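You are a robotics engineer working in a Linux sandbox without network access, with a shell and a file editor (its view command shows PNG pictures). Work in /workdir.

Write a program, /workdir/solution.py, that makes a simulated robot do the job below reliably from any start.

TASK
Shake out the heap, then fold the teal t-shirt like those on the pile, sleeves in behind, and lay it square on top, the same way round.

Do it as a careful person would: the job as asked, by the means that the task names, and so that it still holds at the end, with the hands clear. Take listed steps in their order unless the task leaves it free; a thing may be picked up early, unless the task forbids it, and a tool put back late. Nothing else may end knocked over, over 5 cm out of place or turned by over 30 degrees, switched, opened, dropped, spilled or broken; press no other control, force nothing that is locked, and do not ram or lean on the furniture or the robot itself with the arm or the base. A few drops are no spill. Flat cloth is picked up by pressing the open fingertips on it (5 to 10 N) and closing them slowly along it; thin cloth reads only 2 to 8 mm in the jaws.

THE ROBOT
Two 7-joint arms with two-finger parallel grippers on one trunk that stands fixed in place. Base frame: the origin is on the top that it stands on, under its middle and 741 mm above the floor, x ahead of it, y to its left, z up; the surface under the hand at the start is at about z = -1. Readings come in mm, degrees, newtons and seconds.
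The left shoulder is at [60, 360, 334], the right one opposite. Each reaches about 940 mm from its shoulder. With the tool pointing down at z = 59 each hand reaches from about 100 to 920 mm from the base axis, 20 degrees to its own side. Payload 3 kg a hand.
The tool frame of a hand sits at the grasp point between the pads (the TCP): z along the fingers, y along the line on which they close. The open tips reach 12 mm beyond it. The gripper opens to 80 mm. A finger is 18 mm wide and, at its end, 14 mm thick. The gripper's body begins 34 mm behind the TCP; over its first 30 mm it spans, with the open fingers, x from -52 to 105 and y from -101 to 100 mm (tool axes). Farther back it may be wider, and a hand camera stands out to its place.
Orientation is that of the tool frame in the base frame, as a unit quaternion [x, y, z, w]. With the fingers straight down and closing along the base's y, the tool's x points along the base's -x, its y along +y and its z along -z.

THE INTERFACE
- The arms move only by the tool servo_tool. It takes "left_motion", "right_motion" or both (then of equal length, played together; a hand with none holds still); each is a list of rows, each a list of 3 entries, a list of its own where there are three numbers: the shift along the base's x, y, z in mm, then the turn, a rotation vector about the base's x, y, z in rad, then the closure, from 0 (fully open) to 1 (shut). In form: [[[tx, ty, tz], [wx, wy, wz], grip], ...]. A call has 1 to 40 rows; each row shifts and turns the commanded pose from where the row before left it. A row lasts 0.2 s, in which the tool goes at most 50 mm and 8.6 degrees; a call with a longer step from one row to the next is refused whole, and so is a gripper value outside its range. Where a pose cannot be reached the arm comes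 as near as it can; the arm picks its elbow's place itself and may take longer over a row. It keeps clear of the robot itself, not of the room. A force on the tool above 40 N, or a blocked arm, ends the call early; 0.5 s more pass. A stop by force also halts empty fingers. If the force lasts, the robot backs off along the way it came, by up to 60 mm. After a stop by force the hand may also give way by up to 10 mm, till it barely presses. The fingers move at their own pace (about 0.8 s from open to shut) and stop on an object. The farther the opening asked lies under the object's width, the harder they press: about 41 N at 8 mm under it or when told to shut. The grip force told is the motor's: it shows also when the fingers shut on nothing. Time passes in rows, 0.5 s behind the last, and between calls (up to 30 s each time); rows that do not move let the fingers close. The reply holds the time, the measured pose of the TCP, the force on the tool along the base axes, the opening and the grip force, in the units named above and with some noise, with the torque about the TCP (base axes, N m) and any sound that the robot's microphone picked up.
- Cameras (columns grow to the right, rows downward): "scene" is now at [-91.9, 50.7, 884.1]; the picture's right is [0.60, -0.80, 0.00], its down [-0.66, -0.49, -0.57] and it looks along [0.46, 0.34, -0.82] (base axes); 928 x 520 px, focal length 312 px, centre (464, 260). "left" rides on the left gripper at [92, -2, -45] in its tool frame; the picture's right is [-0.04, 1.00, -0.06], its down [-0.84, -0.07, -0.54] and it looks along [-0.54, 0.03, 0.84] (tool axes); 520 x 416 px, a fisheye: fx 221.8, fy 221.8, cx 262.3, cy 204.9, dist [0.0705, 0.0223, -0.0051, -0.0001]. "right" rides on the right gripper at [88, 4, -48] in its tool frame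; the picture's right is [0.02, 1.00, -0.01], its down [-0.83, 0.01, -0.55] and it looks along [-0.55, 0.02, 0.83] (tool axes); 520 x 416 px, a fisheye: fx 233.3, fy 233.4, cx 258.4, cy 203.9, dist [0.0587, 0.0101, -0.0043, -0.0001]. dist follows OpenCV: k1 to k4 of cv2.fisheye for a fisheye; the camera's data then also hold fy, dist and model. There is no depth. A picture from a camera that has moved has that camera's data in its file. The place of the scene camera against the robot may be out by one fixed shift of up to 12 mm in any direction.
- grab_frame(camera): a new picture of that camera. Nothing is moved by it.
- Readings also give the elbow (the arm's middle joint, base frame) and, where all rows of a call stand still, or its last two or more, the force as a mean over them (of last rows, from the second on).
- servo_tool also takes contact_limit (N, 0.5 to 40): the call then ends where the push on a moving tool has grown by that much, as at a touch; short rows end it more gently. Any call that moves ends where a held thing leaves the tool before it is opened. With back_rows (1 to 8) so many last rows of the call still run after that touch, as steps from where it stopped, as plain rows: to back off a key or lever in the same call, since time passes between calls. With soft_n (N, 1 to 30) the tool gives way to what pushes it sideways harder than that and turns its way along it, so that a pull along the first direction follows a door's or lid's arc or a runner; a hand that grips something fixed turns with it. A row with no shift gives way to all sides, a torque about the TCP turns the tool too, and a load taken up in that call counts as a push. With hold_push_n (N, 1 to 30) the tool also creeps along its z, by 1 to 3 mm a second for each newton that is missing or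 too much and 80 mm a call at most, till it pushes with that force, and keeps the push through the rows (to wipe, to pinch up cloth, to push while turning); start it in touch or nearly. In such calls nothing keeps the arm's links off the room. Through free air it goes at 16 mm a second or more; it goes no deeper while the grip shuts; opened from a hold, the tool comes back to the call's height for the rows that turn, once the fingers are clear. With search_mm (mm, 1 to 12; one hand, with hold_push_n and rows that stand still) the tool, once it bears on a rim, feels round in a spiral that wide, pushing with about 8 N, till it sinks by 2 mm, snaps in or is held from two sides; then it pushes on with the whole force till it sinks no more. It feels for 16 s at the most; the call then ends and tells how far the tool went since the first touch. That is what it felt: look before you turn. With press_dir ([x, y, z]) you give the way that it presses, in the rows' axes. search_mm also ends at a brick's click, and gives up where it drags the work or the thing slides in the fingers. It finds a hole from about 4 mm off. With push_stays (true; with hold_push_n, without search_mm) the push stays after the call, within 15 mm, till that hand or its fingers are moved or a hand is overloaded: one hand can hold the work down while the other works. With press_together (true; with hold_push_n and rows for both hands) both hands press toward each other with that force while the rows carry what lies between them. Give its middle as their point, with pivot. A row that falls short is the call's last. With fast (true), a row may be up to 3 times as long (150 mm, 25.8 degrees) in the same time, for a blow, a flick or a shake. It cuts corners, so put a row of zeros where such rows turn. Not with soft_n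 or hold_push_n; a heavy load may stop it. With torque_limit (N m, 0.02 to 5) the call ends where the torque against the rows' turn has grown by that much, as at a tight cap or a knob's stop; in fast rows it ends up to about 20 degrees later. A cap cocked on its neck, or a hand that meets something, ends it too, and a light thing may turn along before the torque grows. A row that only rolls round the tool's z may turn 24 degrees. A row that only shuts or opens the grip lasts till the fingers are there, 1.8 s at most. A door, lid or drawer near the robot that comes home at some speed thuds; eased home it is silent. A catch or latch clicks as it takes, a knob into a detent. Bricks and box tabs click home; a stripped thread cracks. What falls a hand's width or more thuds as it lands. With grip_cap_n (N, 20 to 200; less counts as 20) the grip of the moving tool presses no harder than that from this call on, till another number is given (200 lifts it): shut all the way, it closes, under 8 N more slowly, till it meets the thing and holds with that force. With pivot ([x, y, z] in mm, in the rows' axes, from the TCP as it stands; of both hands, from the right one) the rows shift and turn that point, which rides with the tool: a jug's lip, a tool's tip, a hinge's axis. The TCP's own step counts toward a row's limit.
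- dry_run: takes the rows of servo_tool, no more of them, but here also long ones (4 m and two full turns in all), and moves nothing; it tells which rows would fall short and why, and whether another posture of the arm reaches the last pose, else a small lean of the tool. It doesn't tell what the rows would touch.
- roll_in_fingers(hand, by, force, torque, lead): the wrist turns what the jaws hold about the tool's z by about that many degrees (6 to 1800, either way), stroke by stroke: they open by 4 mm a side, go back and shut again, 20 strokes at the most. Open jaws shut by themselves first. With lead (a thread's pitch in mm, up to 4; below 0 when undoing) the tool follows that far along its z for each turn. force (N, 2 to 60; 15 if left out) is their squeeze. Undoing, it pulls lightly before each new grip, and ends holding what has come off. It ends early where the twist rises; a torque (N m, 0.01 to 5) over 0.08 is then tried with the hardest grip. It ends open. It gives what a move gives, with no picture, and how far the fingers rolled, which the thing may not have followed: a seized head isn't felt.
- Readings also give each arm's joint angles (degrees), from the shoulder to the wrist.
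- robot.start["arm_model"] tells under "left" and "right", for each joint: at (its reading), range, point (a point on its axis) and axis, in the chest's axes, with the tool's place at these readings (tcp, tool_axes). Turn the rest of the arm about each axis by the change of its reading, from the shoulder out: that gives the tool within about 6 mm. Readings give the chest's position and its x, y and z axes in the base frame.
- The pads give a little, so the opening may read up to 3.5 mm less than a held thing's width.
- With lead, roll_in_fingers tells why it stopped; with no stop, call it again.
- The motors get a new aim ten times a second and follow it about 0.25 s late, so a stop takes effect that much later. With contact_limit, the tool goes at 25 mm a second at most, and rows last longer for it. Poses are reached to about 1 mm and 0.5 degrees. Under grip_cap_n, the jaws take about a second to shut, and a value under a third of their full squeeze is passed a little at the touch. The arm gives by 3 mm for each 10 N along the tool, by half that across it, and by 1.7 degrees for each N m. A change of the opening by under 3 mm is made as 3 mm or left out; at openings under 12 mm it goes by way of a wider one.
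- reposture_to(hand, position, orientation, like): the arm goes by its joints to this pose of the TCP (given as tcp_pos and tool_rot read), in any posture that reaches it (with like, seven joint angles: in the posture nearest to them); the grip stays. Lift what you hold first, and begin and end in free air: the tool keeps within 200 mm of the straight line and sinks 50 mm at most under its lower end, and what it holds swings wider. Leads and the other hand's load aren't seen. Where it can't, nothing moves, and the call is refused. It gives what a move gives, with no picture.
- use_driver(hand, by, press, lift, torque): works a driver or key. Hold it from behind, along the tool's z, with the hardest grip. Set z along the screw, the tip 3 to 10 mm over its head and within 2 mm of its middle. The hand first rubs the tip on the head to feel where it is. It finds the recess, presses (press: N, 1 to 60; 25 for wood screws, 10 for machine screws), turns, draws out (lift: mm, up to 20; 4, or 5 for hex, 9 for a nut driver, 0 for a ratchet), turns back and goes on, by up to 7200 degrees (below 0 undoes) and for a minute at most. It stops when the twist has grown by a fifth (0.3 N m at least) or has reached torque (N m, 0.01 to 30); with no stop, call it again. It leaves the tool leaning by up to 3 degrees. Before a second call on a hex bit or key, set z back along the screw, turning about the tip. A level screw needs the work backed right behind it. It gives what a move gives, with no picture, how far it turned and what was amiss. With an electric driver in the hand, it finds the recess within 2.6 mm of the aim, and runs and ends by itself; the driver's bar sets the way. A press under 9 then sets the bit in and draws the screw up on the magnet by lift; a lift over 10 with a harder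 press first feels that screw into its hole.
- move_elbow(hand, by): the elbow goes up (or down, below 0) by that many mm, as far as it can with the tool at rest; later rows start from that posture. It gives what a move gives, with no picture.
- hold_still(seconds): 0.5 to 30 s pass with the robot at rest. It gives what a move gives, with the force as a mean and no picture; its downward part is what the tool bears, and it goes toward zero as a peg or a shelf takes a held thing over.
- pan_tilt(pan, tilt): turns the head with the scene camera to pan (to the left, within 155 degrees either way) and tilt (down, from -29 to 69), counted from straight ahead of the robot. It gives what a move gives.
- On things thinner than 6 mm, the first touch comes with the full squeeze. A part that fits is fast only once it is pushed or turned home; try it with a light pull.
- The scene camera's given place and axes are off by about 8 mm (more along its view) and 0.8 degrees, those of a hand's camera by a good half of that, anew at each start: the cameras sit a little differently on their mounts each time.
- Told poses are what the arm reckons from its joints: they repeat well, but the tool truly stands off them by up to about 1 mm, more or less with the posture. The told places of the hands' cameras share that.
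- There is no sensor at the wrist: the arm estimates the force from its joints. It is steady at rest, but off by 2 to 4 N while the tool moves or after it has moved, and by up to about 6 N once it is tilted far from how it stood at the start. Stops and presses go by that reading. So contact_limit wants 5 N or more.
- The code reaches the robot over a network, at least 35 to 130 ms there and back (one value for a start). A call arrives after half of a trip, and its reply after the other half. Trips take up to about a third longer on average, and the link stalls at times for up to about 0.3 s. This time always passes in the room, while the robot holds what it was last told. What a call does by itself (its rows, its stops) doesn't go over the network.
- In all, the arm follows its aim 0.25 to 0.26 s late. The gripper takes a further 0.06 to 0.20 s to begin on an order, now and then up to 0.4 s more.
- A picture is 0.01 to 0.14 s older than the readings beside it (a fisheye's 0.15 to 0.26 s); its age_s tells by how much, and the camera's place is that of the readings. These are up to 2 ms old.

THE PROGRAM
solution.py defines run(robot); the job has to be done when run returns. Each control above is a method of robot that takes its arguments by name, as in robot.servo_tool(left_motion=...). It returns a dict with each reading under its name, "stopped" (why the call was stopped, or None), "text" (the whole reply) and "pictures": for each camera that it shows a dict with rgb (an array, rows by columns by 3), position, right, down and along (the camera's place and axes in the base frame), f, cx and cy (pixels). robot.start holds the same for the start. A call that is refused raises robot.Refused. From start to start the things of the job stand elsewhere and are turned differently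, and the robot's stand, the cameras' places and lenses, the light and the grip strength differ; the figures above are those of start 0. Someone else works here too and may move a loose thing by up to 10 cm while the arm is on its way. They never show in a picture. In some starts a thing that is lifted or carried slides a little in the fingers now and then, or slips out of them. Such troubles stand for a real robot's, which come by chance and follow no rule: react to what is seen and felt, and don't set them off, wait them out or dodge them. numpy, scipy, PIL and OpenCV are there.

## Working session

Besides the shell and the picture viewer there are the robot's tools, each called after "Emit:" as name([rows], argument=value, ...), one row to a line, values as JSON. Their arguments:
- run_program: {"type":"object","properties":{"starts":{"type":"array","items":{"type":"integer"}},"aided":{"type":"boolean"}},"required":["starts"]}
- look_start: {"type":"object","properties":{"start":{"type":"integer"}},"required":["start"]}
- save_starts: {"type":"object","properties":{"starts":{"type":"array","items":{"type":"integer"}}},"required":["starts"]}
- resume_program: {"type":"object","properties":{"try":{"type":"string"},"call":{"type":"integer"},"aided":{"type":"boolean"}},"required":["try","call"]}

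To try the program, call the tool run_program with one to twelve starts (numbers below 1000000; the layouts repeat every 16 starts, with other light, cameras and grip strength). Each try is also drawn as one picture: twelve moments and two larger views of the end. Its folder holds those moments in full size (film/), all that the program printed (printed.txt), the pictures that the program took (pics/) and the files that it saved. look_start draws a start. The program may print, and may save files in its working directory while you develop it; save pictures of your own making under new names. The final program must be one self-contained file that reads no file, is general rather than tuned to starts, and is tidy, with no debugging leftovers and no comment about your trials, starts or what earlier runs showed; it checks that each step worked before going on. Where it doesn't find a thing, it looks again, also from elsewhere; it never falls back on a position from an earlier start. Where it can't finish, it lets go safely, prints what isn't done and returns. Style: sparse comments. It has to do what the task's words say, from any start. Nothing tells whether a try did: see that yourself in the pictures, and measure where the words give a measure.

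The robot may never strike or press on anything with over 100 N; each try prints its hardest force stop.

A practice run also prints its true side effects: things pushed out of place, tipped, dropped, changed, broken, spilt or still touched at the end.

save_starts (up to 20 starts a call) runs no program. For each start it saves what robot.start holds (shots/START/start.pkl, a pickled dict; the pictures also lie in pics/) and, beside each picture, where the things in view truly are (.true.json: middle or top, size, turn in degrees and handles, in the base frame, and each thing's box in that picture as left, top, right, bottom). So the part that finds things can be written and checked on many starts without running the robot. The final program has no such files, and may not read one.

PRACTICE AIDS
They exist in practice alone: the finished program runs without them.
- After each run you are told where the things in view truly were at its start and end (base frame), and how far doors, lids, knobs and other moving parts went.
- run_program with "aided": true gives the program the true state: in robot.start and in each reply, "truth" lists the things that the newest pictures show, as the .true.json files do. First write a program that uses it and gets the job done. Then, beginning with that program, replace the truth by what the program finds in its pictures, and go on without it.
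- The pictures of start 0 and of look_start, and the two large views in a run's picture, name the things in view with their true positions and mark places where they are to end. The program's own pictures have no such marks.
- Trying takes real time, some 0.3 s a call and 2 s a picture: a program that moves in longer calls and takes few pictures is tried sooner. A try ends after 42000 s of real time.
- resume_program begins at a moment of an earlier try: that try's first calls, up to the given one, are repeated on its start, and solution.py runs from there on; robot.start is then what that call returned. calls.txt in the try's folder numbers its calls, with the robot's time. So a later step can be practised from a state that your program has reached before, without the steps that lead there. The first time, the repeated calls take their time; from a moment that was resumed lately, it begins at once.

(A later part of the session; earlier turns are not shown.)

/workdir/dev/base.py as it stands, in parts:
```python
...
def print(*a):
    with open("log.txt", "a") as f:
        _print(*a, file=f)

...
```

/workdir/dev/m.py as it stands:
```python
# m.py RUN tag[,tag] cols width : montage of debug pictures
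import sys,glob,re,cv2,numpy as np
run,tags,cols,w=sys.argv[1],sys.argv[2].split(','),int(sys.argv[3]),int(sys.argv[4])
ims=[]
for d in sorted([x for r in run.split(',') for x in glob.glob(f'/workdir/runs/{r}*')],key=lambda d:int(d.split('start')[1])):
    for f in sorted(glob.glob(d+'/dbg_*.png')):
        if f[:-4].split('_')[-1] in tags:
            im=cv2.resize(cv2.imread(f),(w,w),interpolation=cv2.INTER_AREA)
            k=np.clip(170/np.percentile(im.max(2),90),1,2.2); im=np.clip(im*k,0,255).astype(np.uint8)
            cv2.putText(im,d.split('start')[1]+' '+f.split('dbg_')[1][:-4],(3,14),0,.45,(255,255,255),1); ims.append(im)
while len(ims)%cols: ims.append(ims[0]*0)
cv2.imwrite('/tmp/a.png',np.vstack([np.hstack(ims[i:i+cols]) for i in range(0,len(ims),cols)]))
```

View /tmp/a.png

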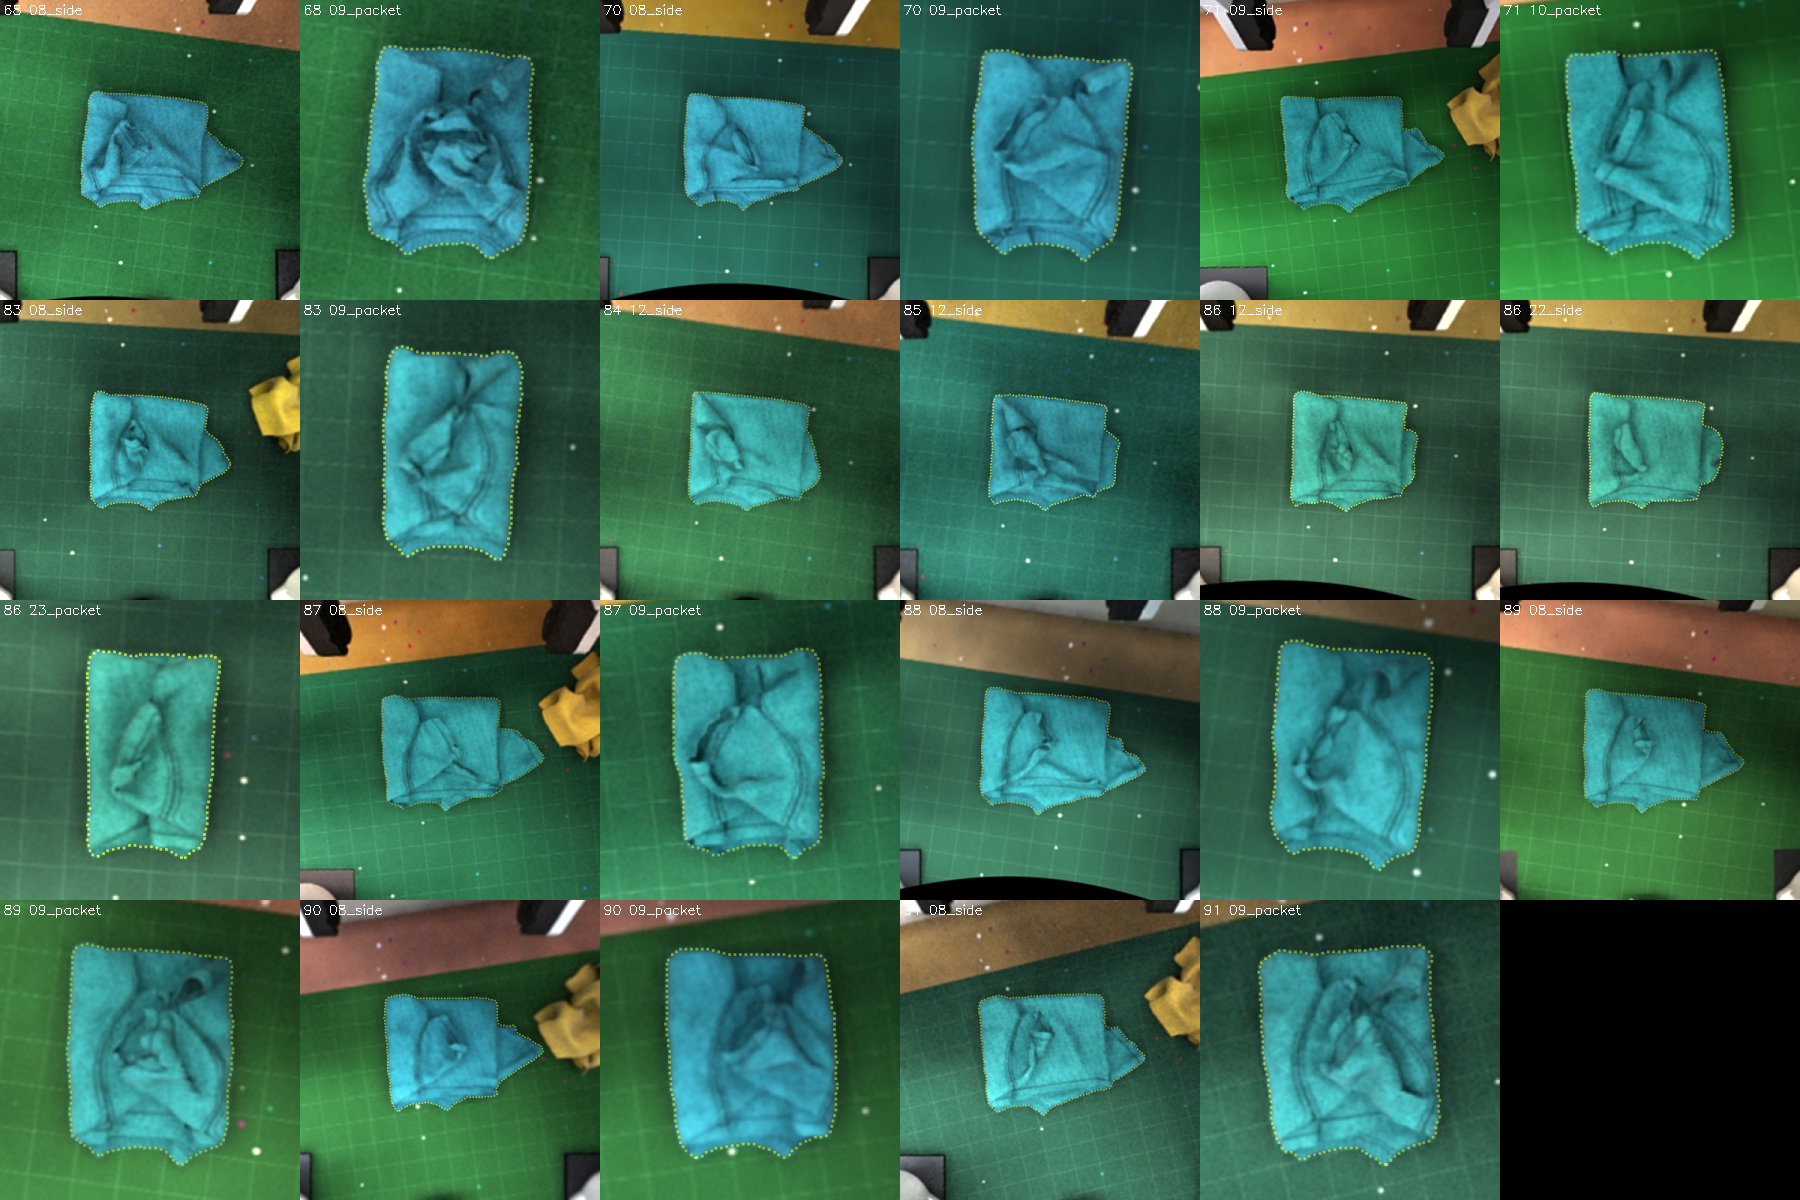

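```bash
cd /workdir && python3 dev/m.py 063 top 9 220
```

```text
(no output)
```

View /tmp/a.png

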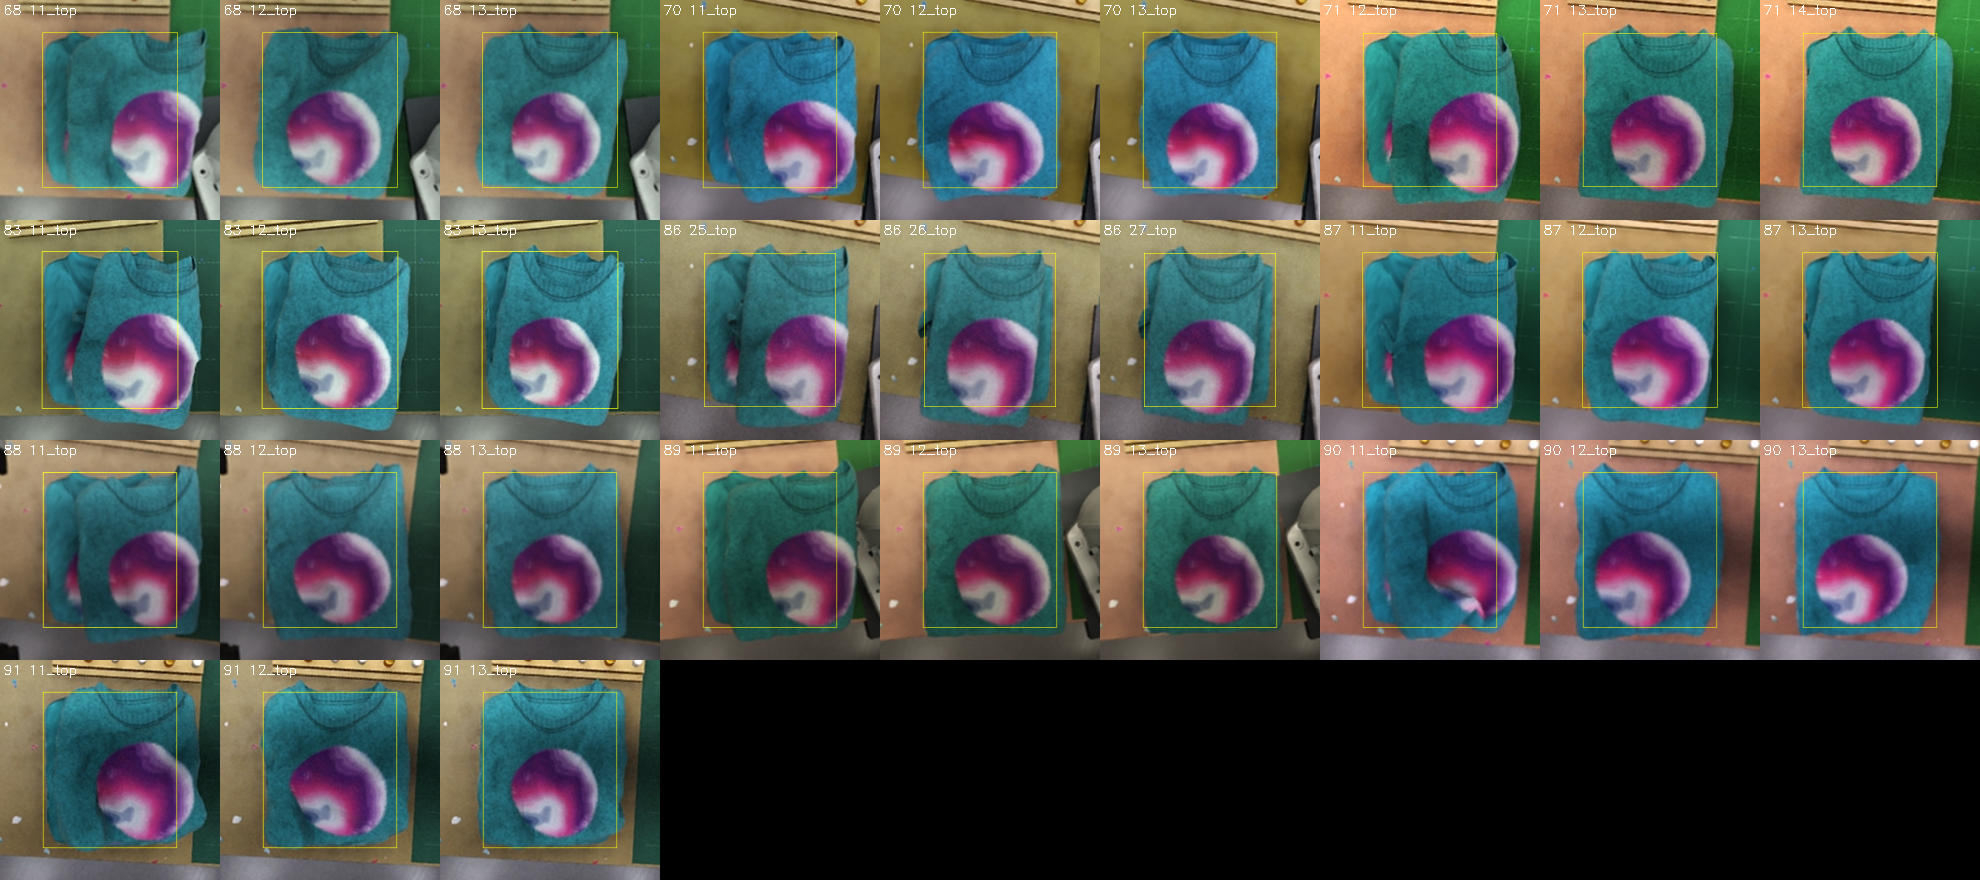

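```bash
cd /workdir && cat > dev/pk.py <<'EOF'
# pk.py RUNS : true geometry of the packet
import sys,glob,re,numpy as np
for d in sorted([x for r in sys.argv[1].split(',') for x in glob.glob(f'/workdir/runs/{r}*')]):
    L=open(d+'/log.txt').read().splitlines(); t='';c1=''
    var={l.split()[1]:''.join(l.split()[2:]) for l in L if l.startswith('VAR') and l.split()[1] in('inside','up','up2','near','sweep')}
    for l in L:
        if l.startswith('   truth'): t=l
        elif l.startswith('crease'): c1=float(l.split()[1])
        elif l.startswith('packet'):
            x,y,a,lo,w=map(float,re.findall(r'-?[\d.]+',l)); a=np.radians(a)
            c=np.array(re.findall(r'\((-?\d+),(-?\d+),(-?\d+)\)',t),float)
            if len(c)<9: continue
            q=(c[:,:2]-(x,y))@np.array([[np.cos(a),np.sin(a)],[np.sin(a),-np.cos(a)]]).T
            print(d[-11:],' '.join(f'{k}={v}' for k,v in var.items()),'c1 %.0f w %.0f | c1now %.0f c2 %.0f d %.0f tipalong %.0f z %.0f  tip1 %.0f'%(c1,w,w/2-q[8,1],w/2+q[8,1],w/2-q[6,1],q[6,0],c[6,2]-c[8,2],w/2-q[7,1]))
EOF
python3 dev/pk.py 060,063
```

```text
060_start56 near=80 inside=48 up=4 c1 94 w 194 | c1now 113 c2 81 d 61 tipalong 2 z 41  tip1 108
060_start57 near=88 inside=54 up=4 c1 88 w 181 | c1now 83 c2 99 d 46 tipalong 16 z 35  tip1 117
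060_start58 near=80 inside=48 up=14 c1 80 w 179 | c1now 91 c2 88 d 50 tipalong 2 z 37  tip1 135
060_start59 near=88 inside=48 up=14 c1 102 w 187 | c1now 111 c2 76 d 44 tipalong 25 z 43  tip1 87
060_start60 near=80 inside=48 up=4 c1 83 w 168 | c1now 98 c2 70 d 29 tipalong 3 z 43  tip1 111
060_start61 near=88 inside=54 up=4 c1 95 w 187 | c1now 96 c2 91 d 51 tipalong 34 z 34  tip1 137
060_start62 near=80 inside=48 up=14 c1 72 w 177 | c1now 80 c2 98 d 58 tipalong -8 z 42  tip1 131
060_start63 near=88 inside=48 up=14 c1 89 w 180 | c1now 86 c2 93 d 38 tipalong 3 z 40  tip1 105
060_start64 near=80 inside=48 up=4 c1 80 w 169 | c1now 86 c2 84 d 29 tipalong 10 z 33  tip1 133
060_start65 near=88 inside=54 up=4 c1 102 w 192 | c1now 104 c2 87 d 44 tipalong 11 z 44  tip1 111
060_start66 near=80 inside=48 up=14 c1 81 w 192 | c1now 84 c2 108 d 66 tipalong 2 z 27  tip1 129
060_start67 near=88 inside=48 up=14 c1 83 w 178 | c1now 83 c2 96 d 43 tipalong 30 z 36  tip1 125
063_start68  c1 86 w 178 | c1now 98 c2 81 d 79 tipalong -10 z 30  tip1 100
063_start70  c1 78 w 165 | c1now 82 c2 83 d 31 tipalong 3 z 37  tip1 133
063_start71  c1 78 w 171 | c1now 82 c2 90 d 35 tipalong 36 z 34  tip1 128
063_start83  c1 73 w 146 | c1now 82 c2 63 d 35 tipalong 28 z 42  tip1 79
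063_start86  c1 64 w 138 | c1now 57 c2 81 d 58 tipalong 10 z 36  tip1 80
063_start87  c1 77 w 162 | c1now 88 c2 74 d 40 tipalong 17 z 46  tip1 145
063_start88  c1 80 w 168 | c1now 79 c2 90 d 37 tipalong 26 z 39  tip1 113
063_start89  c1 77 w 179 | c1now 84 c2 95 d 63 tipalong 16 z 24  tip1 115
063_start90  c1 66 w 183 | c1now 69 c2 114 d 65 tipalong 11 z 24  tip1 140
063_start91  c1 74 w 188 | c1now 78 c2 110 d 75 tipalong 20 z 35  tip1 99
```

```bash
cd /workdir; for s in 84 85; do echo == $s; awk '/SETBACK/{f=1} f' runs/063_start$s/log.txt | grep -v "truth\|File\|^    \|^$\|Traceback\|VAR\|^solution\|^Setback\|^Rumpled" | sed 's/ q\[[^]]*\]//g' | cut -c1-150 | head -42; done; python3 dev/m.py 063_start8[456] shirt 7 280
```

```text
== 84
<run_path>.Rumpled: the first side did not fold over
  .let_go<run t=233/1719 l[353, 422, 323] g60.0 f[0, -1, -1] 
  .rise<let_go t=234/1719 l[353, 422, 323] g60.0 f[0, -1, -1] 
  .let_go<run t=235/1720 r[417, 50, 347] g59.7 f[1, 0, 1] 
  .rise<let_go t=236/1721 r[417, 50, 347] g59.7 f[1, 0, 1] 
straighten right [22.7, 8.8, 22.2, 104.5, 12.2, 83.4, 41.9] [22.7, 8.8, 22.2, 104.5, 12.2, 83.4, 41.9]
work [500.0, 35.0]
corners [452.2, 92.1] [274.5, -93.2]
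  .travel<take_corners t=240/1724 l[364, 425, 313] g60.0 f[0, -1, -1] 
  .travel<take_corners t=243/1726 r[275, -94, 159] g43.7 f[0, 1, 1] 
check 100.0 0.0
  .pinch<take_corners t=249/1784 r[274, -92, 9] g3.4 f[1, 2, 2] 
  .take_corners<free_hem t=251/1811 r[257, -112, 52] g3.4 f[0, 1, -1] 
  .travel<pinch t=255/1870 l[452, 92, 158] g44.1 f[0, 0, -1] 
  .pinch<take_corners t=260/1921 l[452, 92, 9] g0.0 f[1, -1, -2] 
  .pinch<take_corners t=263/1962 l[452, 92, 7] g0.0 f[0, 0, 0] 
  .pinch<take_corners t=266/2003 l[453, 92, 5] g0.0 f[2, -1, 2] 
<run_path>.Setback: the fingers closed on nothing
  .let_go<run t=267/2014 r[257, -112, 52] g3.4 f[0, 1, 0] 
  .let_go<run t=269/2030 l[452, 92, 5] g60.0 f[2, -1, -1] 
  .rise<let_go t=270/2049 l[452, 92, 219] g60.0 f[1, -1, -1] 
  .let_go<run t=272/2062 r[257, -112, 51] g59.7 f[0, 0, -2] 
  .rise<let_go t=273/2073 r[256, -112, 220] g59.7 f[1, 0, -1] 
  .travel<park t=277/2075 l[353, 423, 324] g60.0 f[0, 0, 0] 
  .travel<look t=280/2078 r[416, 50, 347] g79.8 f[0, -2, 1] 
straighten right [18.4, 9.0, 26.9, 104.7, 11.6, 83.0, 42.5] [18.4, 8.9, 26.9, 104.7, 11.6, 83.0, 42.6]
work [500.0, 35.0]
corners [422.9, 61.4] [245.2, -128.6]
  .travel<take_corners t=284/2081 l[364, 424, 313] g60.0 f[0, -1, -1] 
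  .travel<take_corners t=288/2084 r[245, -128, 158] g43.7 f[1, 1, 0] 
check 58.7 0.0
  .pinch<take_corners t=292/2115 r[244, -110, 10] g3.4 f[1, -2, 5] 
  .take_corners<free_hem t=294/2140 r[228, -146, 52] g3.4 f[1, 1, -2] 
  .travel<pinch t=298/2183 l[423, 60, 158] g44.1 f[1, 0, 0] 
  .pinch<take_corners t=302/2219 l[422, 62, 8] g0.0 f[1, -1, 0] 
  .pinch<take_corners t=306/2258 l[423, 62, 7] g0.0 f[0, 0, -1] 
  .pinch<take_corners t=309/2294 l[423, 61, 5] g0.0 f[1, -1, 0] 
<run_path>.Setback: the fingers closed on nothing
  .let_go<run t=310/2304 r[228, -146, 52] g3.4 f[1, 2, -2] 
  .let_go<run t=311/2317 l[423, 61, 5] g59.7 f[1, -1, -1] 
  .rise<let_go t=313/2332 l[423, 62, 220] g59.7 f[-1, 0, -1] 
  .let_go<run t=314/2342 r[228, -146, 52] g59.7 f[0, 2, -1] 
== 85
<run_path>.Rumpled: the first side did not fold over
  .let_go<run t=230/1662 l[353, 422, 323] g60.0 f[-1, 1, 0] 
  .rise<let_go t=231/1663 l[353, 422, 323] g60.0 f[-1, 1, 0] 
  .let_go<run t=232/1664 r[416, 51, 348] g60.0 f[3, 0, 1] 
  .rise<let_go t=233/1664 r[416, 51, 348] g60.0 f[3, 0, 2] 
straighten right [22.4, 9.0, 22.7, 104.0, 11.7, 84.0, 42.3] [22.4, 9.0, 22.7, 104.0, 11.7, 84.0, 42.3]
work [500.0, 35.0]
corners [269.7, 94.2] [430.1, -104.2]
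  .travel<take_corners t=237/1668 l[364, 425, 314] g60.0 f[-1, 0, 0] 
  .travel<take_corners t=240/1670 r[430, -104, 159] g43.9 f[3, 0, 1] 
check 100.0 0.0
  .pinch<take_corners t=245/1705 r[411, -102, 11] g7.9 f[4, 1, 5] 
  .take_corners<free_hem t=247/1735 r[445, -124, 53] g5.5 f[2, -1, 4] 
  .travel<pinch t=250/1779 l[269, 94, 158] g43.9 f[0, 0, 0] 
  .pinch<take_corners t=255/1840 l[270, 94, 9] g0.0 f[0, 0, 0] 
  .pinch<take_corners t=259/1888 l[270, 94, 8] g0.0 f[-1, 0, 1] 
  .pinch<take_corners t=261/1918 l[270, 95, 6] g29.3 f[-2, 1, 0] STOP stopped in row 7 (left hand): the force on the tool passed its limit at 40 N (th
<run_path>.Setback: stopped in row 7 (left hand): the force on the tool passed its limit at 40 N (the readings are from after the stop); the commanded
  .let_go<run t=262/1927 r[445, -124, 53] g5.5 f[3, 1, 4] 
  .let_go<run t=263/1939 l[270, 95, 6] g60.5 f[-2, 1, 0] 
  .rise<let_go t=266/1971 l[269, 94, 220] g60.5 f[-2, 1, 0] 
  .let_go<run t=267/1984 r[444, -124, 52] g59.5 f[3, 1, 2] 
  .rise<let_go t=268/1986 r[444, -124, 220] g59.5 f[2, 0, 4] 
  .travel<park t=271/1988 l[353, 422, 323] g60.5 f[-1, 0, -1] 
  .travel<look t=276/1991 r[416, 51, 347] g79.7 f[4, -2, 1] 
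straighten right [-93.5, -11.7, 133.5, 103.6, 22.4, 86.6, 34.3] [22.4, 8.9, 22.7, 104.4, 12.2, 83.5, 42.4]
work [500.0, 35.0]
corners [293.6, 73.3] [442.8, -124.7]
  .travel<take_corners t=283/1998 l[364, 424, 314] g60.5 f[-2, 1, 1] 
  .travel<take_corners t=286/2000 r[442, -125, 159] g43.7 f[4, 1, 0] 
check 100.0 0.0
  .pinch<take_corners t=291/2037 r[424, -122, 11] g8.2 f[4, -1, 7] 
  .take_corners<free_hem t=293/2069 r[457, -145, 52] g7.7 f[1, 0, 3] 
  .travel<pinch t=296/2108 l[293, 73, 158] g44.4 f[-2, 1, 0] 
  .pinch<take_corners t=300/2164 l[294, 73, 9] g0.0 f[-1, 2, 0] 
  .pinch<take_corners t=304/2201 l[294, 73, 8] g0.0 f[-2, 0, 1] 
  .pinch<take_corners t=308/2237 l[293, 74, 6] g0.0 f[-2, 0, 5] 
<run_path>.Setback: the fingers closed on nothing
  .let_go<run t=309/2246 r[457, -145, 52] g7.7 f[2, -1, 3] 
  .let_go<run t=311/2264 l[292, 74, 6] g59.8 f[-2, 0, 1] 
  .rise<let_go t=314/2291 l[294, 74, 219] g59.8 f[-1, 1, 0] 
  .let_go<run t=315/2300 r[457, -145, 52] g59.8 f[2, -1, 3] 
```

View /tmp/a.png

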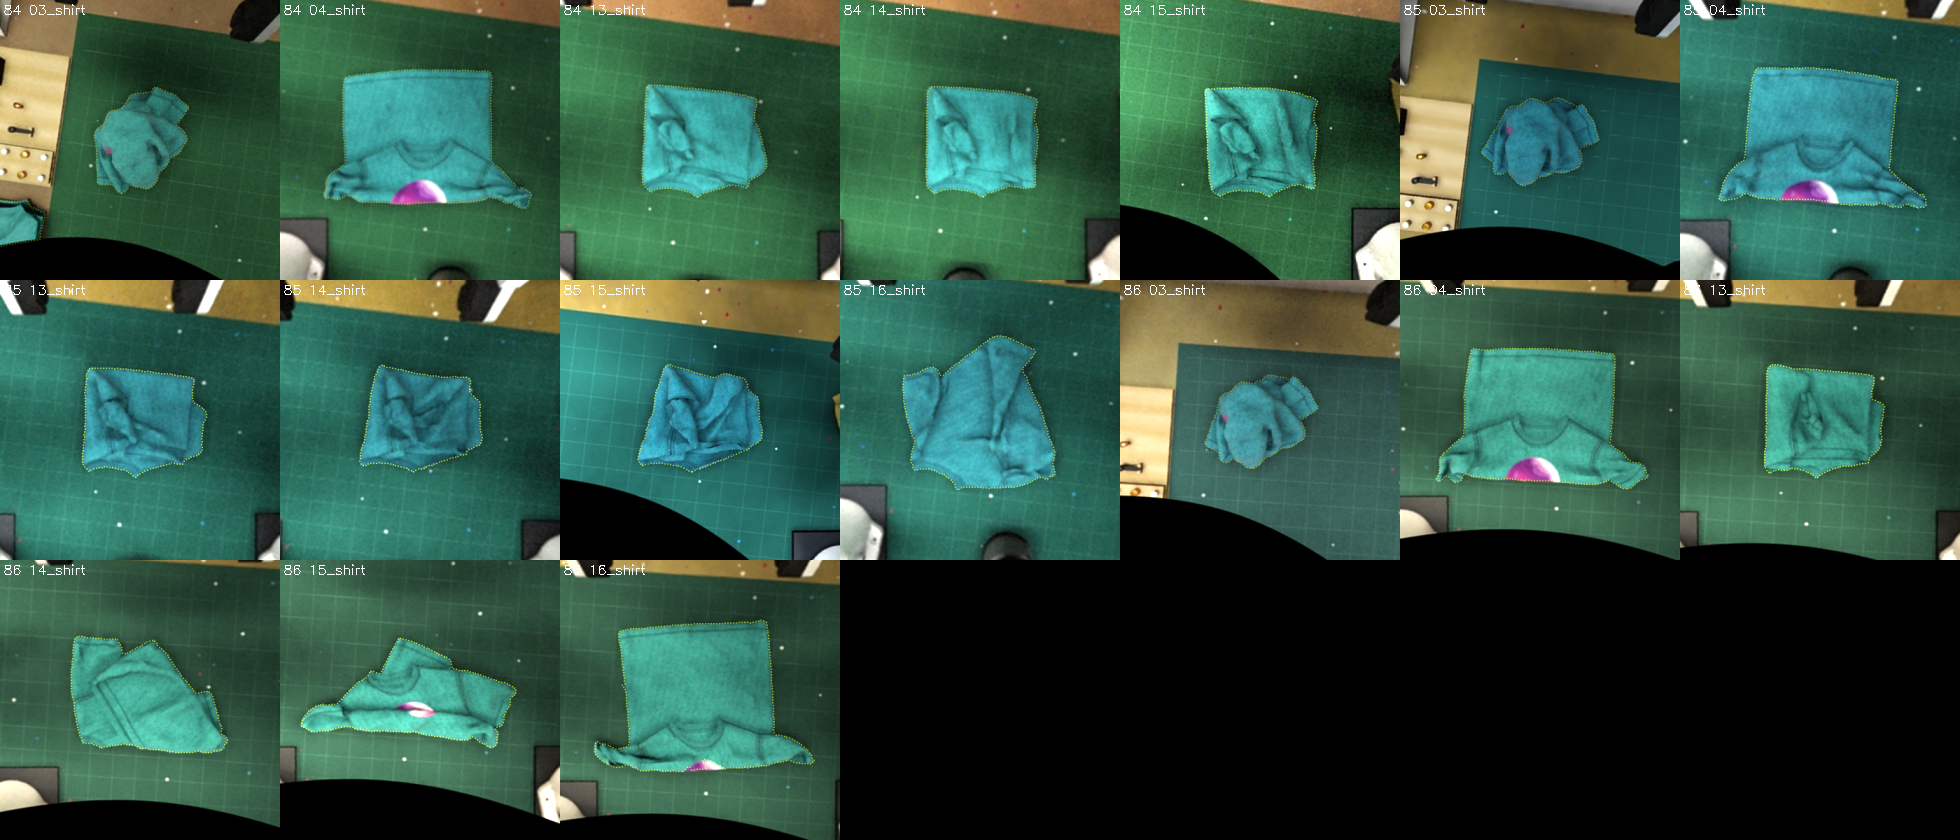

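```bash
cd /workdir && cat runs/061_start68/printed.txt | cut -c1-150; ls runs/061_start68; tail -22 runs/061_start68/calls.txt | cut -c1-260; grep -h "^corners" runs/06[03]*/log.txt | python3 -c "
import sys,re,numpy as np
for l in sys.stdin:
    a=np.array(re.findall(r'-?[\d.]+',l),float); print(int(np.hypot(*(a[:2]-a[2:]))),end=' ')"
```

```text
Setback in folding the second side: the first side did not fold over
Setback in shaking out and halving the shirt: the hem did not come free
Setback in shaking out and halving the shirt: the hem did not come free
Setback in shaking out and halving the shirt: the hem did not come free
Setback in shaking out and halving the shirt: the cloth lies where no hand can take it
Setback in shaking out and halving the shirt: an arm fell short of its pose
Setback in shaking out and halving the shirt: an arm fell short of its pose
Setback in shaking out and halving the shirt: an arm fell short of its pose
Setback in shaking out and halving the shirt: an arm fell short of its pose
Setback in shaking out and halving the shirt: an arm fell short of its pose
Not done: shaking out and halving the shirt, folding the first side, folding the second side, laying it on the pile, squaring it, smoothing it
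calls.txt
film
film.png
pics
printed.txt
solution.py
508 1249.6 s servo_tool
509 1250.4 s servo_tool
510 1251.4 s servo_tool
511 1253.8 s servo_tool
512 1257.0 s servo_tool
513 1261.2 s servo_tool
514 1264.7 s reposture_to
515 1264.8 s grab_frame
516 1268.5 s servo_tool
517 1269.7 s servo_tool
518 1270.5 s servo_tool
519 1271.7 s servo_tool
520 1274.1 s servo_tool
521 1277.4 s servo_tool
522 1281.6 s servo_tool
523 1285.0 s reposture_to
524 1285.1 s grab_frame
525 1288.9 s servo_tool
526 1289.9 s servo_tool
527 1290.7 s servo_tool
528 1291.7 s servo_tool
529 1294.0 s servo_tool
206 210 210 203 203 205 209 210 209 204 208 208 203 202 214 214 208 208 256 260 264 207 255 247 242 208 258 351 418 201 200 204 212 208 
```

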